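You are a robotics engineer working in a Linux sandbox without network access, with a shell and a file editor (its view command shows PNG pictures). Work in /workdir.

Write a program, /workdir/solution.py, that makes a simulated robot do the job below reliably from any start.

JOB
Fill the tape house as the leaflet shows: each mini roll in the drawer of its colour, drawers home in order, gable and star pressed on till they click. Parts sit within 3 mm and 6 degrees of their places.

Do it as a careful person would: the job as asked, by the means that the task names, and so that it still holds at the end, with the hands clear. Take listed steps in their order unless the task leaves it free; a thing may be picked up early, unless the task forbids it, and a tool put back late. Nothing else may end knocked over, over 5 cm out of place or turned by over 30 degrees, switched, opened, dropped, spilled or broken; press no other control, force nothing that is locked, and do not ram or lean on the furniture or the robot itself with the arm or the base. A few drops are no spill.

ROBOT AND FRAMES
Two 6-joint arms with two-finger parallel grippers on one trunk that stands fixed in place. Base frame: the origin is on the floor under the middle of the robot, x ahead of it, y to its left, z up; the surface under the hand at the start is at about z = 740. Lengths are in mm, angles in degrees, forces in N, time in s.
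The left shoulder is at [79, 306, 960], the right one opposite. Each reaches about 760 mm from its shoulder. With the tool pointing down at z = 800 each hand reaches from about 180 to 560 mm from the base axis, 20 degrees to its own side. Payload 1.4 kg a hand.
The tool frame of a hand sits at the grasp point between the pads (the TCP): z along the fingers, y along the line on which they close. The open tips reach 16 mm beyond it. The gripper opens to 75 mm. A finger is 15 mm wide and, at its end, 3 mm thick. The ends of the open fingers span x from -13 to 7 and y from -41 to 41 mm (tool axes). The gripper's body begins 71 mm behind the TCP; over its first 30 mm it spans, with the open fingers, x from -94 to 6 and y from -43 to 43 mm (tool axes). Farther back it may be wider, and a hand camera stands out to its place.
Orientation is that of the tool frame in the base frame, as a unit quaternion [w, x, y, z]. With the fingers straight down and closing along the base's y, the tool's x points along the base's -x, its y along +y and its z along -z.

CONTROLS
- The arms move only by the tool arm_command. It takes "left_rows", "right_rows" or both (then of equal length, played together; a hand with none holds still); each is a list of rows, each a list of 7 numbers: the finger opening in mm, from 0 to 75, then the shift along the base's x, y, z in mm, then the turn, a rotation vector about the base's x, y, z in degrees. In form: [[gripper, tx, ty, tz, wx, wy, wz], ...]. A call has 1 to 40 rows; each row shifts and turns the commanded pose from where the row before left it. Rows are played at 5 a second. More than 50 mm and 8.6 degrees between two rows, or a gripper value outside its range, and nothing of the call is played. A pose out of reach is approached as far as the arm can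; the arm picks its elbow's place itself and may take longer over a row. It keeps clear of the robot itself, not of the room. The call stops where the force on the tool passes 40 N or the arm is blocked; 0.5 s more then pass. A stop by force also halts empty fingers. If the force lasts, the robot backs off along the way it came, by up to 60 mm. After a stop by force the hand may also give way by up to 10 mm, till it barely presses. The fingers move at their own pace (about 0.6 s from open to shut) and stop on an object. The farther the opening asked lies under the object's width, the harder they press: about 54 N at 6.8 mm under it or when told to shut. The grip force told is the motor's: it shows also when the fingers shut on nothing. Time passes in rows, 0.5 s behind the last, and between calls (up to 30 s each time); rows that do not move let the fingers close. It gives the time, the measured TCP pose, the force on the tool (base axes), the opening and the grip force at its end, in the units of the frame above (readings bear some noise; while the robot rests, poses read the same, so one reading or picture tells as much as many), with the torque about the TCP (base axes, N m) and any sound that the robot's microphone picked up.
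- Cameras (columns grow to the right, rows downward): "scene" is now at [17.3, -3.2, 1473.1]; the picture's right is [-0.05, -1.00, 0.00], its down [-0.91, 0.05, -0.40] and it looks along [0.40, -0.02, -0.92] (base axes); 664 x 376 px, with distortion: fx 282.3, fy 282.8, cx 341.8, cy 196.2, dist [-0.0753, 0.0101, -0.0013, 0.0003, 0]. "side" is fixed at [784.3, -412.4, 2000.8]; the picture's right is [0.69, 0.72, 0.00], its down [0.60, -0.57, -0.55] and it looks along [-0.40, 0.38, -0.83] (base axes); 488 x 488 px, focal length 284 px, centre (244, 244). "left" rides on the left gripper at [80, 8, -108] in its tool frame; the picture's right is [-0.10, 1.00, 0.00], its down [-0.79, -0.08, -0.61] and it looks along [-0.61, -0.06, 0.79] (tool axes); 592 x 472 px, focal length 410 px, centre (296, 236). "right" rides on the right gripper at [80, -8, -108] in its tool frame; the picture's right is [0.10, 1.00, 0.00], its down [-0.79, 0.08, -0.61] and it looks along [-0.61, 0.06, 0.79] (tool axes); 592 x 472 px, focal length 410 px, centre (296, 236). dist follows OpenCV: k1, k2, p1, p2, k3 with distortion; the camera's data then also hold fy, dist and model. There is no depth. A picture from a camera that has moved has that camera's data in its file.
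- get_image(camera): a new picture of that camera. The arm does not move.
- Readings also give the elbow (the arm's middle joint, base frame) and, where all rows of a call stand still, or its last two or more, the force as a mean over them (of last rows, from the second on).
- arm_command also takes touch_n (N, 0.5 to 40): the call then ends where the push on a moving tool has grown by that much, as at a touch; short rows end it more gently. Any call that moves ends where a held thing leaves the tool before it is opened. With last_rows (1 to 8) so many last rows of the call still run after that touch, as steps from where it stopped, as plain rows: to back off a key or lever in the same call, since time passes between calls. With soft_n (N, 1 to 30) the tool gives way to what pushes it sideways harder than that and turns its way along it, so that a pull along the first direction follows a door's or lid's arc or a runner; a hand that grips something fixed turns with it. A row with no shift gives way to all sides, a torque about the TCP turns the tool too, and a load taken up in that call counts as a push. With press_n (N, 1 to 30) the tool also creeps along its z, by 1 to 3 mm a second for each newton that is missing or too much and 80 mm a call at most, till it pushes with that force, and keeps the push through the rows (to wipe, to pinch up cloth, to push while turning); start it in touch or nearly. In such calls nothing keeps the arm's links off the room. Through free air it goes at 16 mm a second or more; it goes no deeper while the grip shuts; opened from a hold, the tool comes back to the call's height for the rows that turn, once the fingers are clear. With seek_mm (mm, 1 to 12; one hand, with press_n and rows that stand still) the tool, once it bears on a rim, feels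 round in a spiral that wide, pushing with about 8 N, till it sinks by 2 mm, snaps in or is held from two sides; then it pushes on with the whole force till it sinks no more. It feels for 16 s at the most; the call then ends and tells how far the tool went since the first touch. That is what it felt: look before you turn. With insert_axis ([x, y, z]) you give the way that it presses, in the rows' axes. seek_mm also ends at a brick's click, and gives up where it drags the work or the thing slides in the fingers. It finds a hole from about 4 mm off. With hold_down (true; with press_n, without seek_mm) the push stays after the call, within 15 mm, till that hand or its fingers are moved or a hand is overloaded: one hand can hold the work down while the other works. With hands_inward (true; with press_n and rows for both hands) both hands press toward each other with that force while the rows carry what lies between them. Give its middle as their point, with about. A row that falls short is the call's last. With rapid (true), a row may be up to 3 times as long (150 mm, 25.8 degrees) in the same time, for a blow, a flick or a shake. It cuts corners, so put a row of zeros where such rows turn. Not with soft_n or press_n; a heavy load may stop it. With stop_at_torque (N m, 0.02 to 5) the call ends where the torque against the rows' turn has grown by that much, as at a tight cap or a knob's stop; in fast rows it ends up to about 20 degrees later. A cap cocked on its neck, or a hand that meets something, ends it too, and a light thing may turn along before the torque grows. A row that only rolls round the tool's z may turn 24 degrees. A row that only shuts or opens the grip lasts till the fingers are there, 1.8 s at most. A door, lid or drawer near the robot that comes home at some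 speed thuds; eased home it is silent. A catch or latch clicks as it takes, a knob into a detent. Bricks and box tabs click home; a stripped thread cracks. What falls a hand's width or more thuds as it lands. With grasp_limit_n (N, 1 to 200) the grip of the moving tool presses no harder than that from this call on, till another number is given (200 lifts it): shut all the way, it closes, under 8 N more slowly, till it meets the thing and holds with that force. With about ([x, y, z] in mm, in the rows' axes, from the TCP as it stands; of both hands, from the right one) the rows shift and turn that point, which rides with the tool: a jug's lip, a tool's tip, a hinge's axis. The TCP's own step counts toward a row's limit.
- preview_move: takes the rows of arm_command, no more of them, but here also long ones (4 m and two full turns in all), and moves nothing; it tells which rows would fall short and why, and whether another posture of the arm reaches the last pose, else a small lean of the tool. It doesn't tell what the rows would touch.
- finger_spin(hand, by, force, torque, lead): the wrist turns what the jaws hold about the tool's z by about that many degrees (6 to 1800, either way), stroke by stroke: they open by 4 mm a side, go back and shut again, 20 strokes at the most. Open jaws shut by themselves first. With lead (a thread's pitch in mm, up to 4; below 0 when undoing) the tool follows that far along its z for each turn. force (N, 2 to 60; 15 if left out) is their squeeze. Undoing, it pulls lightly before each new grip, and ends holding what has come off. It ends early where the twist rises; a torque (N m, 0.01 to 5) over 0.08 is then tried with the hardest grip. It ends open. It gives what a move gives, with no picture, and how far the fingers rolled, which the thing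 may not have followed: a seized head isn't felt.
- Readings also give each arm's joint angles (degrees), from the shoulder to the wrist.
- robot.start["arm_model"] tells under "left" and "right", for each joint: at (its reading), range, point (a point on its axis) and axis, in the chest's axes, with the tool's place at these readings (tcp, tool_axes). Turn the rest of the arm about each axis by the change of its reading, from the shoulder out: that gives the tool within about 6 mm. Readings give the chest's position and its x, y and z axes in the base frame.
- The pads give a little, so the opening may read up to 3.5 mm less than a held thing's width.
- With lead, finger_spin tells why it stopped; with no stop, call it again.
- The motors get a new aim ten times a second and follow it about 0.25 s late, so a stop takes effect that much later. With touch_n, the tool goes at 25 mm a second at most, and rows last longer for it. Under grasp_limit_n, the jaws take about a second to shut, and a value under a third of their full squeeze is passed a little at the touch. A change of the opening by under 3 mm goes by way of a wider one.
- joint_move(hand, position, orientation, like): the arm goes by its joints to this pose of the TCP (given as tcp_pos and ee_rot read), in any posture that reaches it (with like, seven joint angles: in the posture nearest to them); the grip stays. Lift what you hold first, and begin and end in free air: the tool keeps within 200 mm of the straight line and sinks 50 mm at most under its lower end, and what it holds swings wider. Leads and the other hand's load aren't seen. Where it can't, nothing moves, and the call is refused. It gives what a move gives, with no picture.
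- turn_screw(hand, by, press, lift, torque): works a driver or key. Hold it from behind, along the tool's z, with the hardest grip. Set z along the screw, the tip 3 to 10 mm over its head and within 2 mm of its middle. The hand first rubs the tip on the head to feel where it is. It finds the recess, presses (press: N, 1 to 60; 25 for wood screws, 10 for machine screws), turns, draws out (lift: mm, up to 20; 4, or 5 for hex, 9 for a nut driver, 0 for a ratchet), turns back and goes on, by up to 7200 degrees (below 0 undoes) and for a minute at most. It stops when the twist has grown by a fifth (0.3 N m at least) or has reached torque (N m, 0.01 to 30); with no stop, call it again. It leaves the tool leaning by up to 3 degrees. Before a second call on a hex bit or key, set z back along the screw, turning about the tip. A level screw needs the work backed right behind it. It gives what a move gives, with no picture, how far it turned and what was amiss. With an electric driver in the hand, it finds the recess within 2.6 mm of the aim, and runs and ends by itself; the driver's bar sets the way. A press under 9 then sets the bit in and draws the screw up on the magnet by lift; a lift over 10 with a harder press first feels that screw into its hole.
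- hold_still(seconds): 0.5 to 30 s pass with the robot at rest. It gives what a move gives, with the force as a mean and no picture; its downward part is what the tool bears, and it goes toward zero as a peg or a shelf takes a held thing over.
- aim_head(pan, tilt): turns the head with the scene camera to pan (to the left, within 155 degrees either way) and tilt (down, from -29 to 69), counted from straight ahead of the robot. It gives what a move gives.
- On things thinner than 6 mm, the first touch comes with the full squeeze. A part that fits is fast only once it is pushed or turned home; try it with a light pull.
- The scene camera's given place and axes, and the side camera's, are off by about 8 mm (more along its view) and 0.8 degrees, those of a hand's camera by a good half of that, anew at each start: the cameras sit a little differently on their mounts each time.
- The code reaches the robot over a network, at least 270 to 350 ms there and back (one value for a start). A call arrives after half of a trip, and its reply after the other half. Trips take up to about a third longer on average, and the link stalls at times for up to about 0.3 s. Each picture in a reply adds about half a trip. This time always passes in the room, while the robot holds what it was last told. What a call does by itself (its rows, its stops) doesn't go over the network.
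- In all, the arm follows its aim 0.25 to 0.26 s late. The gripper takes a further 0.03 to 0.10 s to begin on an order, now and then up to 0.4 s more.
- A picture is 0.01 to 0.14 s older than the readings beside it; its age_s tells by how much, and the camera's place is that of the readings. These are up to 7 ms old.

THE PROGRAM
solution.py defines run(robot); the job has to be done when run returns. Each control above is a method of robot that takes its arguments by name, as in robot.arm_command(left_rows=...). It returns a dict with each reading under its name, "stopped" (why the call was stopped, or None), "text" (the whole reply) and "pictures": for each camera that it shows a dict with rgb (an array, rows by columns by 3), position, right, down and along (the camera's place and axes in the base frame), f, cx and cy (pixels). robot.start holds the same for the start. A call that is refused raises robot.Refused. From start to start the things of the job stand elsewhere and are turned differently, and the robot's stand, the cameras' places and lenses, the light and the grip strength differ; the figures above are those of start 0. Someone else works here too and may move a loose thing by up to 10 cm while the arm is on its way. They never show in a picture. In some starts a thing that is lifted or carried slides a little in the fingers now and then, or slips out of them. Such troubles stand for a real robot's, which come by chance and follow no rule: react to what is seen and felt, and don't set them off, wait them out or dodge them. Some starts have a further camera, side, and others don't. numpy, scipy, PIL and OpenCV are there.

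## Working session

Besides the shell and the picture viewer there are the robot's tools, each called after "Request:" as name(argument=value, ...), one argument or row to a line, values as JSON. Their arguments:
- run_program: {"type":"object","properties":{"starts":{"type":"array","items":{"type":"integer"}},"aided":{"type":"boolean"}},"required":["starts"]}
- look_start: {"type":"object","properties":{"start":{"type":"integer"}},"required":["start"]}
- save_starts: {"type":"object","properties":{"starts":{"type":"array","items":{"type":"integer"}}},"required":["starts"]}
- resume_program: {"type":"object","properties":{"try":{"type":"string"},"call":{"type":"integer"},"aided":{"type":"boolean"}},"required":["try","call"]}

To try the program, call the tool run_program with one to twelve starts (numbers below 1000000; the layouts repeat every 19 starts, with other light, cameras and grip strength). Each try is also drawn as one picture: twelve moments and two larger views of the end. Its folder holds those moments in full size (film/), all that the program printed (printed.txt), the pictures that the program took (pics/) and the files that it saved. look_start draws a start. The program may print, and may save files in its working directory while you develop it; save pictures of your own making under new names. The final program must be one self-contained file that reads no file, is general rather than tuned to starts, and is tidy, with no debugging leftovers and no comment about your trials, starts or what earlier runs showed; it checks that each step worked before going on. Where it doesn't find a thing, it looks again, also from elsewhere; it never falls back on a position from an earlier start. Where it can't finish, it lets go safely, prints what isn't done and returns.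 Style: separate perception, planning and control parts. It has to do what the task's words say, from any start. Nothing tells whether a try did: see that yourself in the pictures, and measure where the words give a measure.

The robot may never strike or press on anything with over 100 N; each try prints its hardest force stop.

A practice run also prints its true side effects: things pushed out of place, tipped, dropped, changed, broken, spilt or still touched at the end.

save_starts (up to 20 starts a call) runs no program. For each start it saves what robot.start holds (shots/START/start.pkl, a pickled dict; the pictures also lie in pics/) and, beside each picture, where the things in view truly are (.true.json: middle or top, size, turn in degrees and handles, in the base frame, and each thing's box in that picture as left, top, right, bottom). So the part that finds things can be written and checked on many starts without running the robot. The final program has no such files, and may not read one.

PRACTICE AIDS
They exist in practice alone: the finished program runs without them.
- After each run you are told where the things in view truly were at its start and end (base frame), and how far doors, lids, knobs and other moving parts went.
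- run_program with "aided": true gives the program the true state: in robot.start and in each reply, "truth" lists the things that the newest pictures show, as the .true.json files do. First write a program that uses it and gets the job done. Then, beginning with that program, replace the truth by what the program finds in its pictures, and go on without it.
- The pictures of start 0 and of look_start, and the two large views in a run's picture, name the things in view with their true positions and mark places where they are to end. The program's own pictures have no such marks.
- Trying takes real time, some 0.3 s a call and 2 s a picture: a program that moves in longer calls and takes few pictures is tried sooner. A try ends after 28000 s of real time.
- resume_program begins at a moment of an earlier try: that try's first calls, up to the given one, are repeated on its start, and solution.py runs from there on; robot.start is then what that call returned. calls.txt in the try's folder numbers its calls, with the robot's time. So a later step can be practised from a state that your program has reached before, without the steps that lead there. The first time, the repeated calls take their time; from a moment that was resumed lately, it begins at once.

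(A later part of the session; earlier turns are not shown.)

View /workdir/v/a.png

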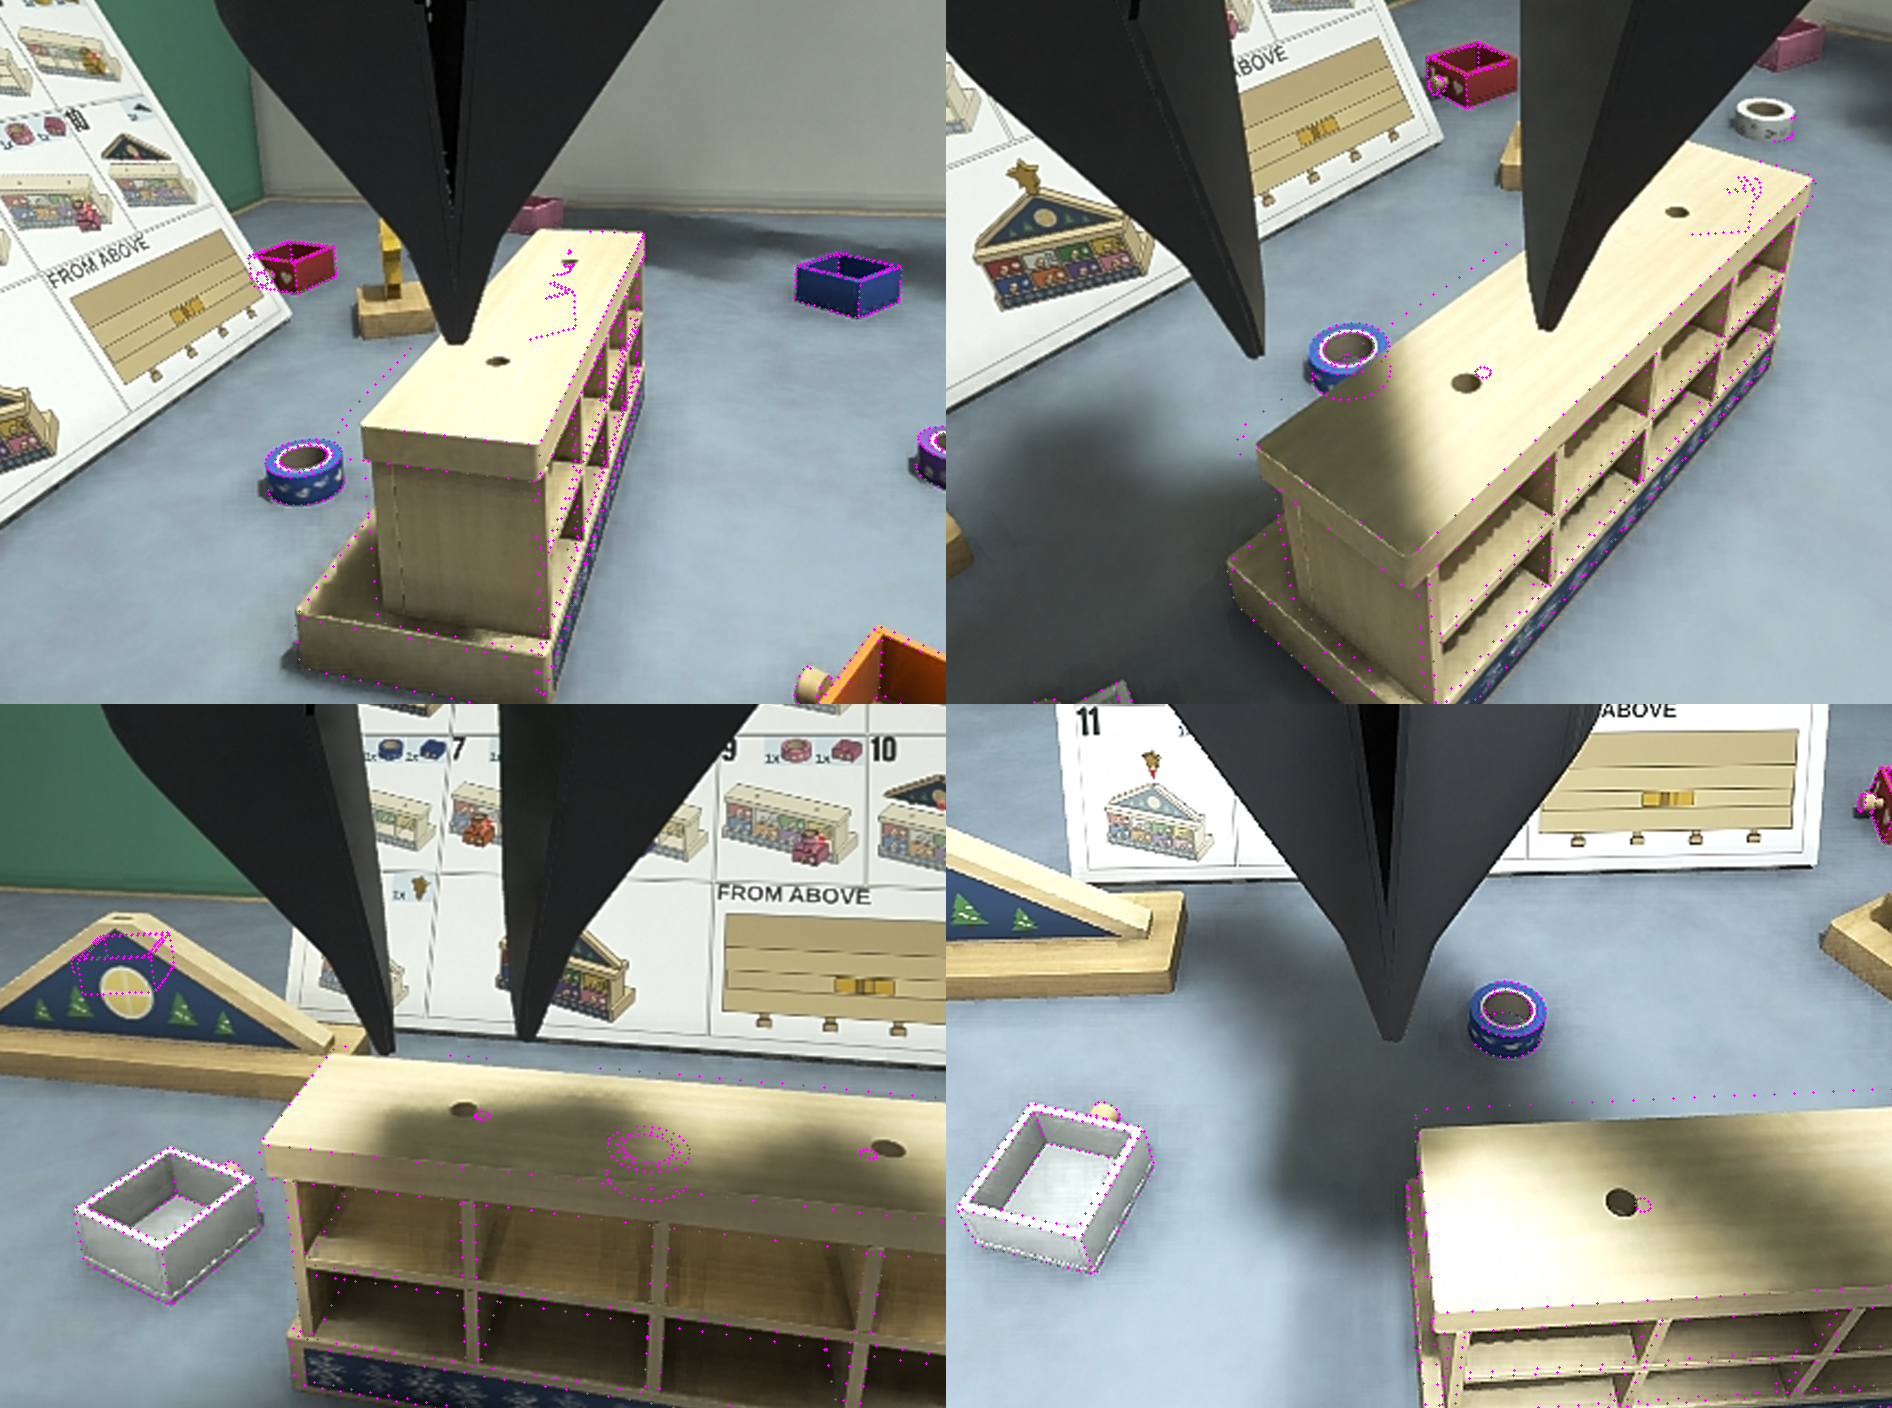

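```bash
cd /workdir && cat > dev/a5.py <<'EOF'
exec(open('dev/a4.py').read().split("if __name__")[0])
def ortho(p,Tc,o,ax,ay,xr,yr,s=4,step=10):
    X,Y=np.meshgrid(np.arange(xr[0],xr[1],1/s),np.arange(yr[1],yr[0],-1/s))
    u=p.pixels(carry(Tc,np.array(o)+X[...,None]*ax+Y[...,None]*ay)).astype(np.float32)
    im=cv2.remap(((p.rgb[...,::-1]/255.)**.8*255).astype(np.uint8),u,None,cv2.INTER_CUBIC)
    for x in range(-(-xr[0]//step)*step,xr[1],step):
        cv2.putText(im,str(x),(int((x-xr[0])*s)-10,10),0,.35,(0,0,255),1)
        for y in range(-(-yr[0]//step)*step,yr[1],step): cv2.circle(im,(int((x-xr[0])*s),int((yr[1]-y)*s)),1,(0,0,255),-1)
    for y in range(-(-yr[0]//step)*step,yr[1],step): cv2.putText(im,str(y),(0,int((yr[1]-y)*s)+3),0,.35,(0,0,255),1)
    return im
if __name__=='__main__':
    P,C,O=gather(['runs/003_start2','runs/005_start2','runs/005_start3','runs/005_start10'])
    HD.update(hx=25,hy=60,hr=4,bx0=0,bx1=83,by=112.5,bz=20,wy=107.5,pitch=53,cw=50,ch=27,z1=50.5,back=53,tx0=-3,tx1=54,tz0=80,pz0=2,pz1=17,py=110)
    DD.update(h=25,floor=3.8,k0=29.3,kz=12.5);RD.update(rc=13.2,ri=10.9,h=14.1)
    DIM={'little drawer':DD,'mini roll':RD,'plywood house':HD}
    C,T,Hc=ba(P,C,O,MK,DIM,(5,4,3,3,2.5,2,2,2,1.5,1.5))
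    for n in DIM: print({k:round(float(v),2) for k,v in DIM[n].items()})
    print([to_step(inverse(T0)@T[k]) for k,n,T0,_ in {o[0]:o for L in O for o in L}.values() if 'house' in n])
    pickle.dump((C,T,DIM),open('dev/ba1.pkl','wb'))
    SH={n:MK[n](DIM[n]) for n in MK}
    def best(pts,nrm):
        sc=[]
        for i in range(len(P)):
            k=[o[0] for o in O[i] if 'house' in o[1]][0];Tc=inverse(C[i])@T[k];Q=carry(Tc,pts);v=-Q/np.linalg.norm(Q,axis=1)[:,None]
            sc.append(((P[i].is_free(P[i].pixels(Q))*(v@Tc[:3,:3]@nrm)/Q[:,2]**2).sum(),i,Tc))
        return [(P[i],Tc) for s,i,Tc in sorted(sc,key=lambda a:-a[0])[:2]]
    ims=[ortho(p,Tc,(0,0,0),(0,-1,0),(0,0,1),(-120,120),(-5,100)) for p,Tc in best(box([0],range(-110,110,20),range(0,94,20)),[-1,0,0])]
    ims+=[ortho(p,Tc,(0,0,94),(0,-1,0),(1,0,0),(-120,120),(-15,90)) for p,Tc in best(box(range(0,54,10),range(-110,110,20),[94]),[0,0,1])]
    ims+=[np.hstack([ortho(p,Tc,(0,s*y,0),(1,0,0),(0,0,1),(-20,100),(-5,100)) for y in(108,113)]) for s in(1,-1) for p,Tc in best(box(range(0,80,10),[110*s],range(0,94,20)),[0,s,0])[:1]]
    tile(ims,2)
EOF
time python3 dev/a5.py
```

```text
{'little drawer': (193, np.float64(0.26)), 'mini roll': (205, np.float64(0.25)), 'plywood house': (81, np.float64(0.28))}
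{'w': 23.93, 'd': 23.95, 'h': 24.89, 'wall': 3.01, 'floor': 3.79, 'kr': 5.52, 'k0': 29.28, 'k1': 35.71, 'kz': 12.47, 'sr': 3.5}
{'ro': 17.51, 'rc': 13.24, 'ri': 10.85, 'h': 14.05}
{'bx0': 0.15, 'bx1': 82.81, 'by': 114.42, 'bz': 22.14, 'wy': 108.4, 'pitch': 53.54, 'cw': 49.39, 'ch': 23.75, 'z1': 49.61, 'back': 52.36, 'tx0': -3.23, 'tx1': 52.94, 'ty': 114.51, 'tz0': 81.94, 'tz1': 93.42, 'hx': 24.85, 'hy': 60.05, 'hr': 4.05, 'pz0': 2.19, 'pz1': 16.27, 'py': 109.46}
[array([-1.4, -0.1,  0. ,  0. ,  0. ,  0.2]), array([-0.6, -0.1,  0. , -0. , -0. ,  0.2]), array([-0.8, -0. ,  0. , -0. , -0. ,  0.4]), array([-1.1, -0.3,  0. , -0. , -0. ,  0.4]), array([-0.6, -0. ,  0. ,  0. ,  0. ,  0.2])]
real	0m59.328s
user	0m55.483s
sys	0m2.309s
```

View /workdir/v/a.png

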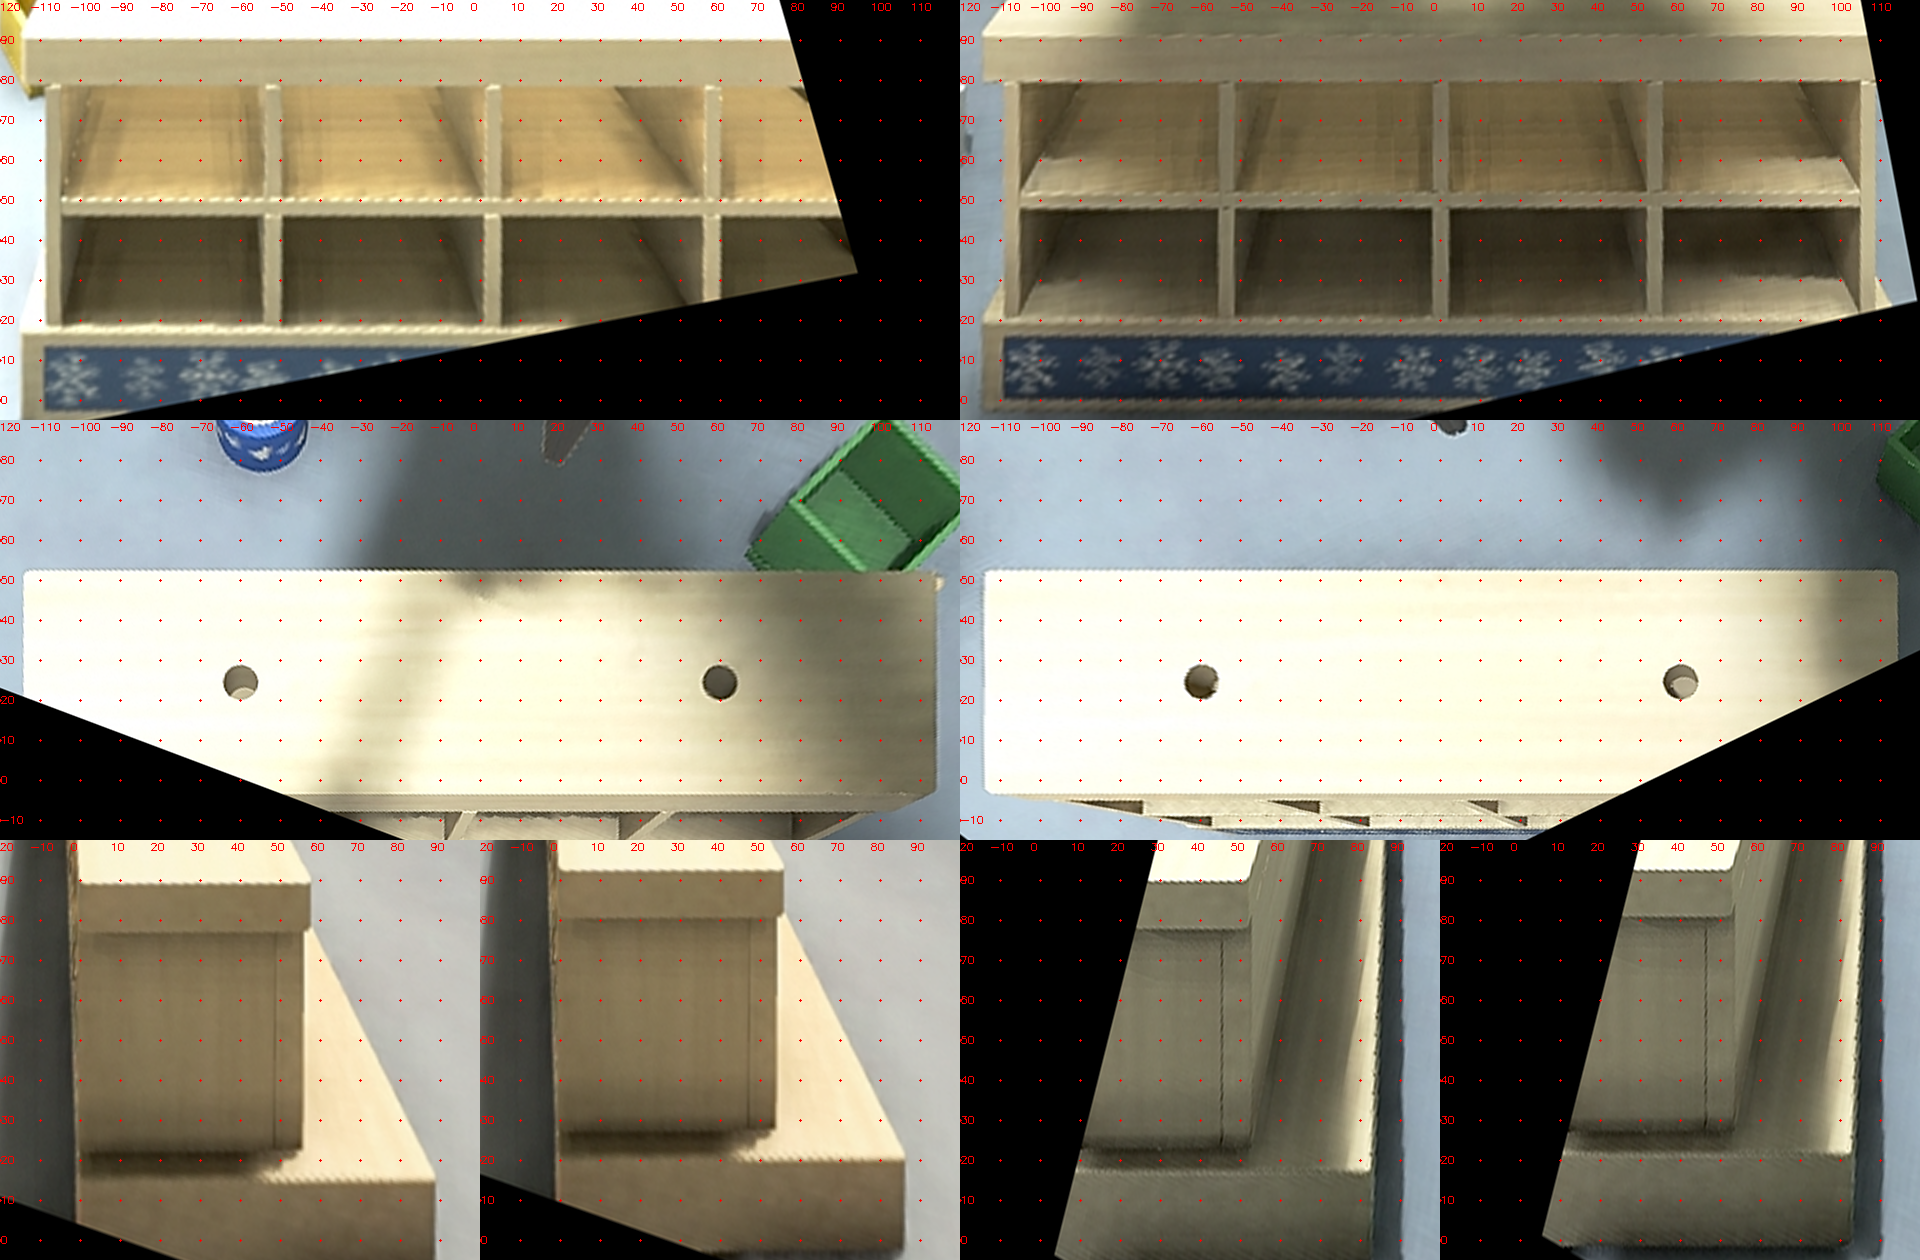

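```bash
cd /workdir && cat > dev/a6.py <<'EOF'
exec(open('dev/a5.py').read().split("if __name__")[0])
P,C,O=gather(['runs/003_start2','runs/005_start2','runs/005_start3','runs/005_start10']);C,T,DIM=pickle.load(open('dev/ba1.pkl','rb'))
def best(run,pts,nrm,n=2):
    sc=[]
    for i in range(len(P)):
        if P[i].run!=run: continue
        Tc=inverse(C[i]);Q=carry(Tc,pts);v=-Q/np.linalg.norm(Q,axis=1)[:,None]
        sc.append(((P[i].is_free(P[i].pixels(Q))*(Q[:,2]>0)*(v@Tc[:3,:3]@nrm)/Q[:,2]**2).sum(),i,Tc))
    return [(P[i],Tc) for s,i,Tc in sorted(sc,key=lambda a:-a[0])[:n]]
if __name__=='__main__':
  ims=[]
  for run,g,s in(('runs/005_start3',(640,290),(610,-240)),('runs/005_start2',(630,230),(620,-290))):
    ims+=[ortho(p,Tc,(0,0,756),(0,-1,0),(1,0,0),(-g[1]-150,-g[1]+150),(g[0]-70,g[0]+90),2,20) for p,Tc in best(run,box([g[0]],range(g[1]-120,g[1]+120,20),[756,800]),[0,0,1],3)]
    ims+=[ortho(p,Tc,(0,0,756),(0,-1,0),(1,0,0),(-s[1]-100,-s[1]+100),(s[0]-50,s[0]+60),3,20) for p,Tc in best(run,box([s[0]-20,s[0]+20],[s[1]-20,s[1]+20],[756,800]),[0,0,1],3)]
  tile(ims,3)
EOF
time python3 dev/a6.py
```

```text
Traceback (most recent call last):
  File "/workdir/dev/a6.py", line 1, in <module>
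    exec(open('dev/a5.py').read().split("if __name__")[0])
    ~~~~^^^^^^^^^^^^^^^^^^^^^^^^^^^^^^^^^^^^^^^^^^^^^^^^^^
  File "<string>", line 1
    exec(open('dev/a4.py').read().split("
                                        ^
SyntaxError: unterminated string literal (detected at line 1)

real	0m0.070s
user	0m0.049s
sys	0m0.021s
```

View /workdir/v/a.png

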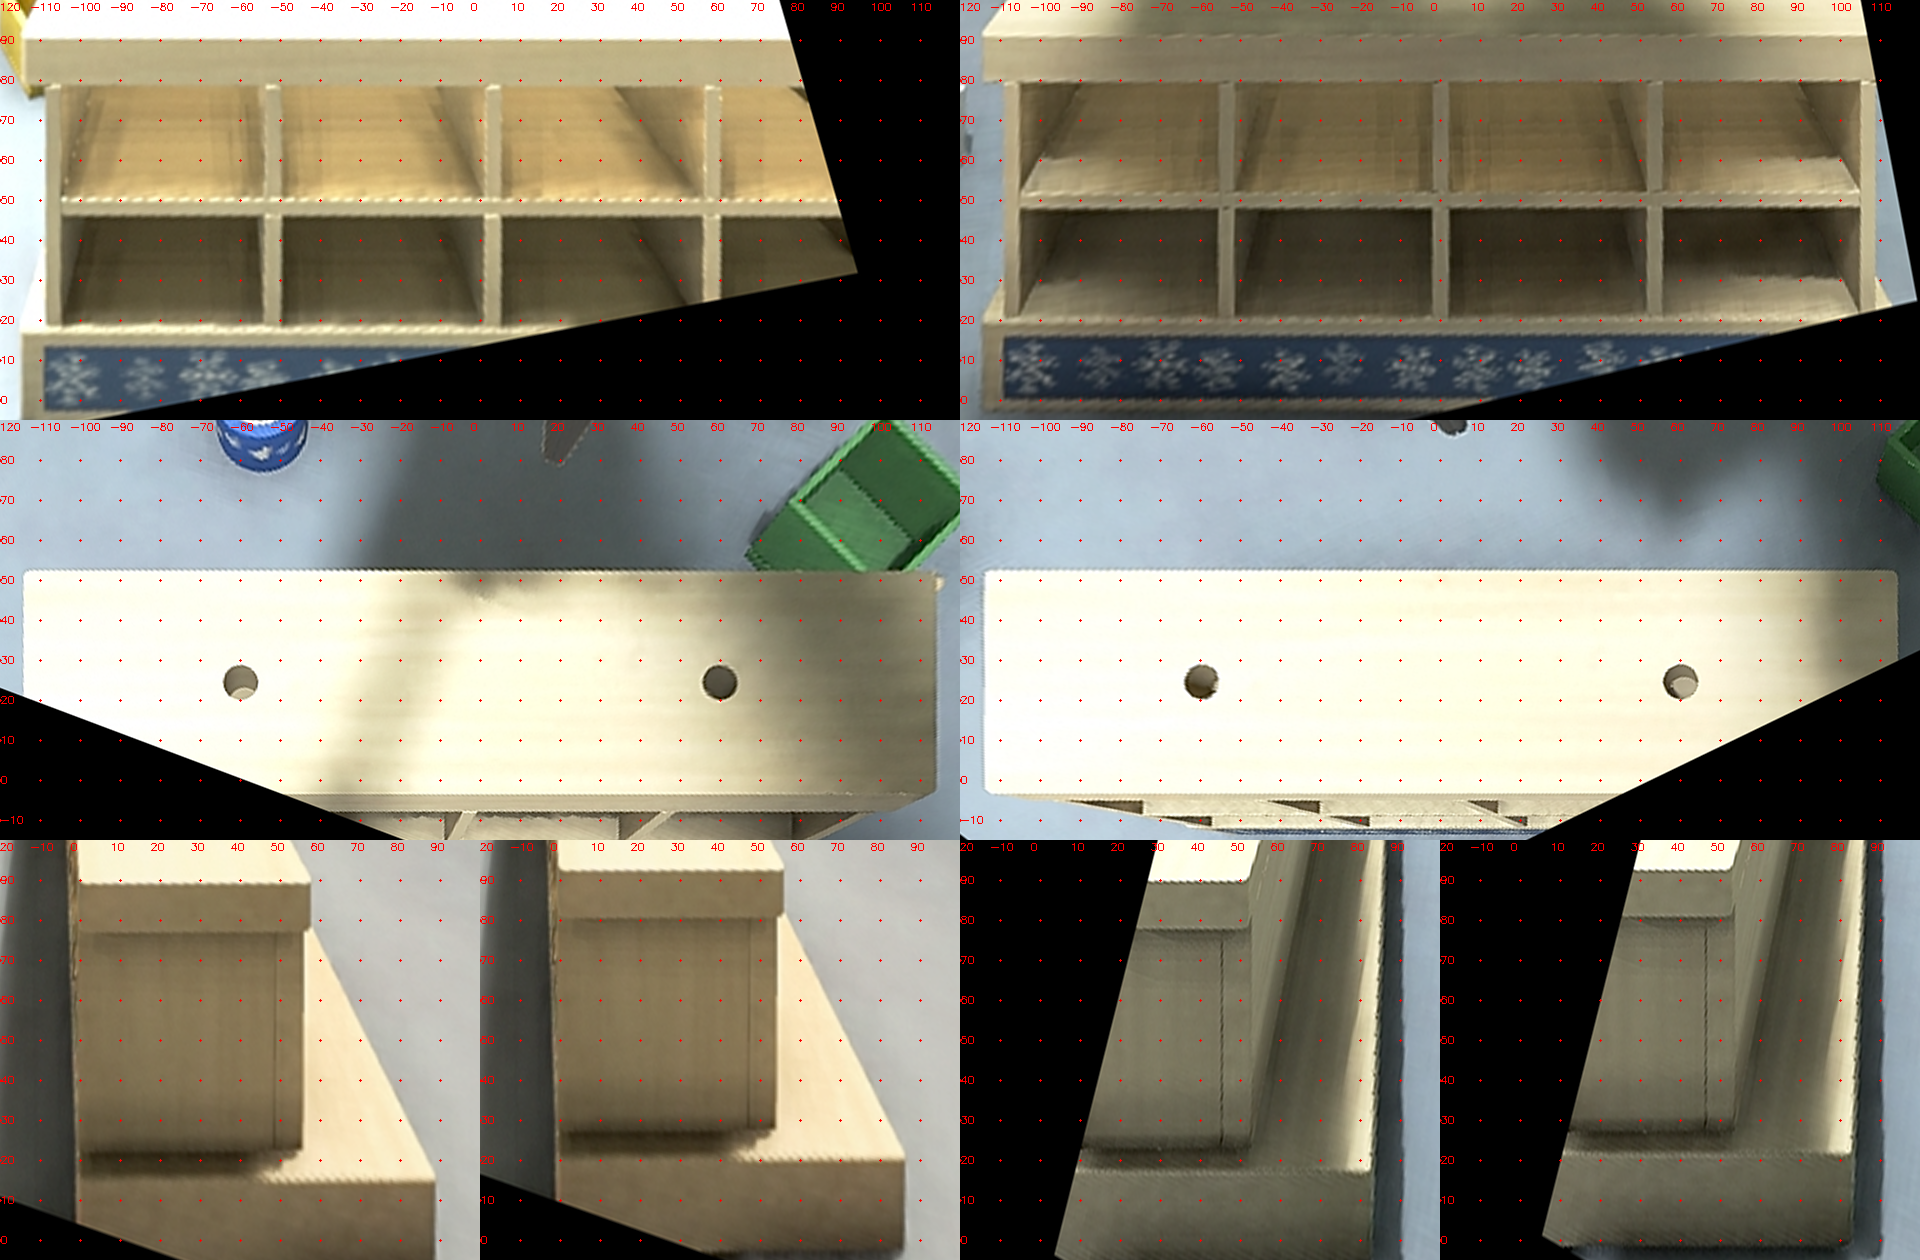

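```bash
cd /workdir && for k in 4 5 6; do sed -i 's/\.split("if __name__")/.split("\\nif __name__")/' dev/a$k.py; done; time python3 dev/a6.py
```

```text
real	0m5.610s
user	0m3.362s
sys	0m2.461s
```

View /workdir/v/a.png

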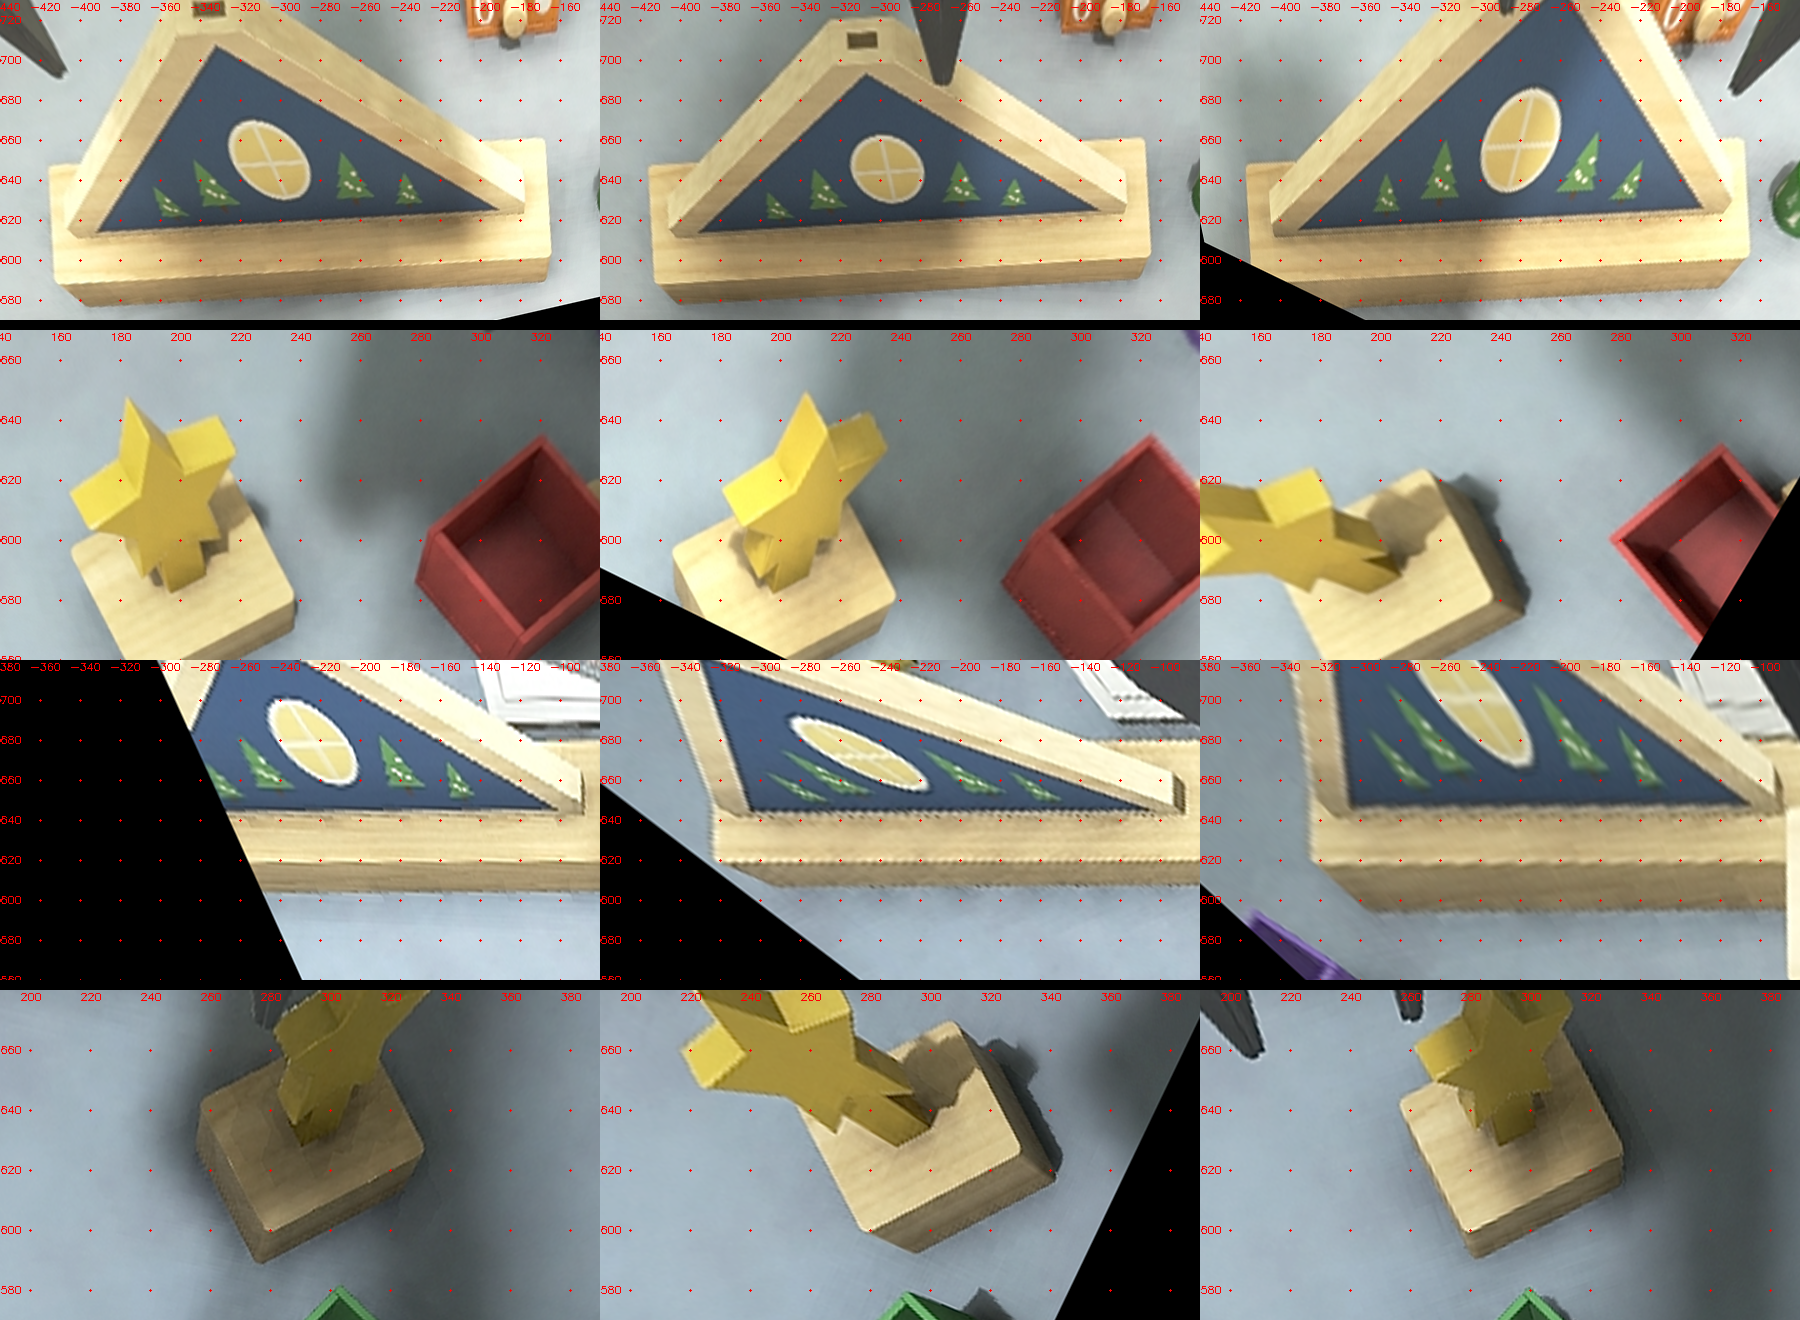

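```bash
cd /workdir && cat >> dev/shp0.py <<'EOF'
GD=dict(hx=30.,hy=125.,hz=16.,t=8.,L=112.5,e=5.,top=70.,fl=15.,by=100.,b0=2.,b1=62.,wz=27.,wr=16.,sy=7.,sx=4.)
def mk_gable(p):
    z=p['hz'];S=[box((-p['hx'],p['hx']),(-p['hy'],p['hy']),(0,z)),prism([(-p['L'],z),(p['L'],z),(p['L'],z+p['e']),(p['fl'],z+p['top']),(-p['fl'],z+p['top']),(-p['L'],z+p['e'])],0,(-p['t'],p['t']))]
    Ln=outline_strokes([(-p['by'],z+p['b0']),(p['by'],z+p['b0']),(0,z+p['b1'])],0,-p['t'],6.3)+[ring_stroke(p['wr'],(0,z+p['wz']),0,-p['t'],20)]+outline_strokes([(a*p['sx'],b*p['sy']) for a,b in((1,1),(1,-1),(-1,-1),(-1,1))],2,z+p['top'],3.1)
    return Shape(S,6.3,(),Ln)
SD=dict(hx=25.,hy=30.,hz=18.,t=6.,R=24.2,r=11.,c=50.6,sw=7.5)
def mk_star(p):
    a=np.radians(36*np.arange(10));rr=np.array([p['R'],p['r']]*5);O=np.c_[np.sin(a)*rr,np.cos(a)*rr+p['c']];t=(-p['t'],p['t'])
    S=[box((-p['hx'],p['hx']),(-p['hy'],p['hy']),(0,p['hz']))]+[prism([O[k-1],O[k],O[k+1],(0,p['c'])],0,t) for k in range(0,10,2)]+[box(t,(-p['sw'],p['sw']),(p['hz'],p['c']))]
    return Shape(S,3.1)
EOF
cat > dev/a7.py <<'EOF'
exec(open('dev/a6.py').read().split("\nif __name__")[0])
G={'runs/005_start3':(upright(625.5,290.5,740,3.2),upright(587,-201,740,27)),'runs/005_start2':(upright(650,202,740,0),upright(635,-294,740,27))}
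ims=[]
for run,(g,s) in G.items():
    ims+=[ortho(p,Tc@g,(-8,0,0),(0,-1,0),(0,0,1),(-120,120),(0,95),3.5) for p,Tc in best(run,carry(g,box([-8],range(-100,100,20),[20,50])),-g[:3,0],1)]
    ims+=[np.hstack([ortho(p,Tc@s,(-6,0,0),(0,-1,0),(0,0,1),(-30,30),(10,80),5) for p,Tc in best(run,carry(s,box([-6],[-20,20],[20,75])),-s[:3,0],3)])]
tile(ims,2)
EOF
python3 dev/a7.py
```

```text
(no output)
```

View /workdir/v/a.png

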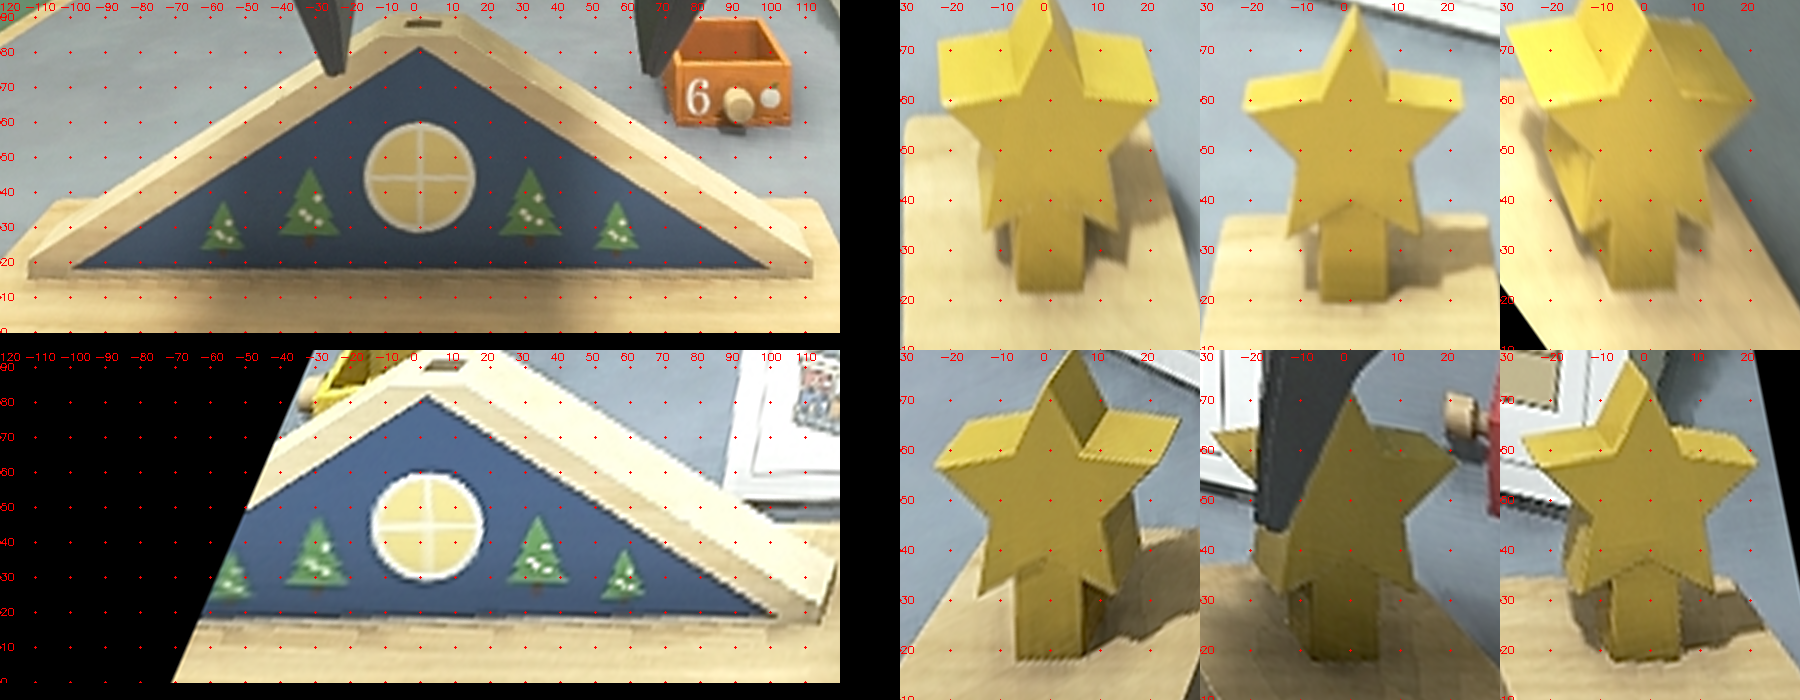

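```bash
cd /workdir && cat > dev/a8.py <<'EOF'
exec(open('dev/a6.py').read().split("\nif __name__")[0])
G={'runs/005_start3':(upright(625.5,290.5,740,3.2),upright(587.5,-201,740,27)),'runs/005_start2':(upright(650,200.5,740,0),upright(634.5,-294,740,27))};G['runs/003_start2']=G['runs/005_start2']
for p,L in zip(P,O):
    if p.run in G:
        L+=[((p.run[-1],n),n,t,[2,2,.01,.01,.01,2]) for n,t in zip(('gable','star'),G[p.run])]
DIM['plywood house'].update(bz=21.6,ch=27.8,z1=53,pz0=2.8,pz1=18.5,tz0=81.5,wy=108.5)
GD.update(hz=15.4,e=4,top=70,fl=12,b0=3,b1=66,wz=28.5);SD.update(hz=19,c=51,R=23.5,r=11.5,sw=7)
DIM.update(gable=GD,star=SD);MK.update(gable=mk_gable,star=mk_star)
C,T,Hc=ba(P,C,O,MK,DIM,(4,4,3,3,2.5,2,2,2,1.5,1.5))
for n in DIM: print({k:round(float(v),2) for k,v in DIM[n].items()})
pickle.dump((C,T,DIM),open('dev/ba2.pkl','wb'))
EOF
time python3 dev/a8.py
```

```text
{'little drawer': (193, np.float64(0.26)), 'mini roll': (203, np.float64(0.25)), 'plywood house': (82, np.float64(0.28)), 'gable': (29, np.float64(0.19)), 'star': (34, np.float64(0.23))}
{'w': 23.93, 'd': 23.95, 'h': 24.87, 'wall': 3.02, 'floor': 3.77, 'kr': 5.54, 'k0': 29.28, 'k1': 35.7, 'kz': 12.47, 'sr': 3.5}
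{'ro': 17.5, 'rc': 13.24, 'ri': 10.84, 'h': 14.04}
{'bx0': 0.21, 'bx1': 82.47, 'by': 114.37, 'bz': 22.28, 'wy': 108.42, 'pitch': 53.55, 'cw': 49.23, 'ch': 27.29, 'z1': 53.91, 'back': 51.99, 'tx0': -3.56, 'tx1': 52.61, 'ty': 114.51, 'tz0': 81.87, 'tz1': 93.41, 'hx': 24.51, 'hy': 60.06, 'hr': 4.04, 'pz0': 4.24, 'pz1': 18.67, 'py': 110.41}
{'hx': 30.36, 'hy': 125.2, 'hz': 14.87, 't': 8.26, 'L': 112.36, 'e': 5.93, 'top': 70.01, 'fl': 11.06, 'by': 98.98, 'b0': 3.72, 'b1': 66.68, 'wz': 29.57, 'wr': 16.03, 'sy': 5.28, 'sx': 2.55}
{'hx': 25.02, 'hy': 30.1, 'hz': 16.91, 't': 5.61, 'R': 23.53, 'r': 11.32, 'c': 50.16, 'sw': 6.12}
real	0m53.347s
user	0m51.625s
sys	0m1.880s
```

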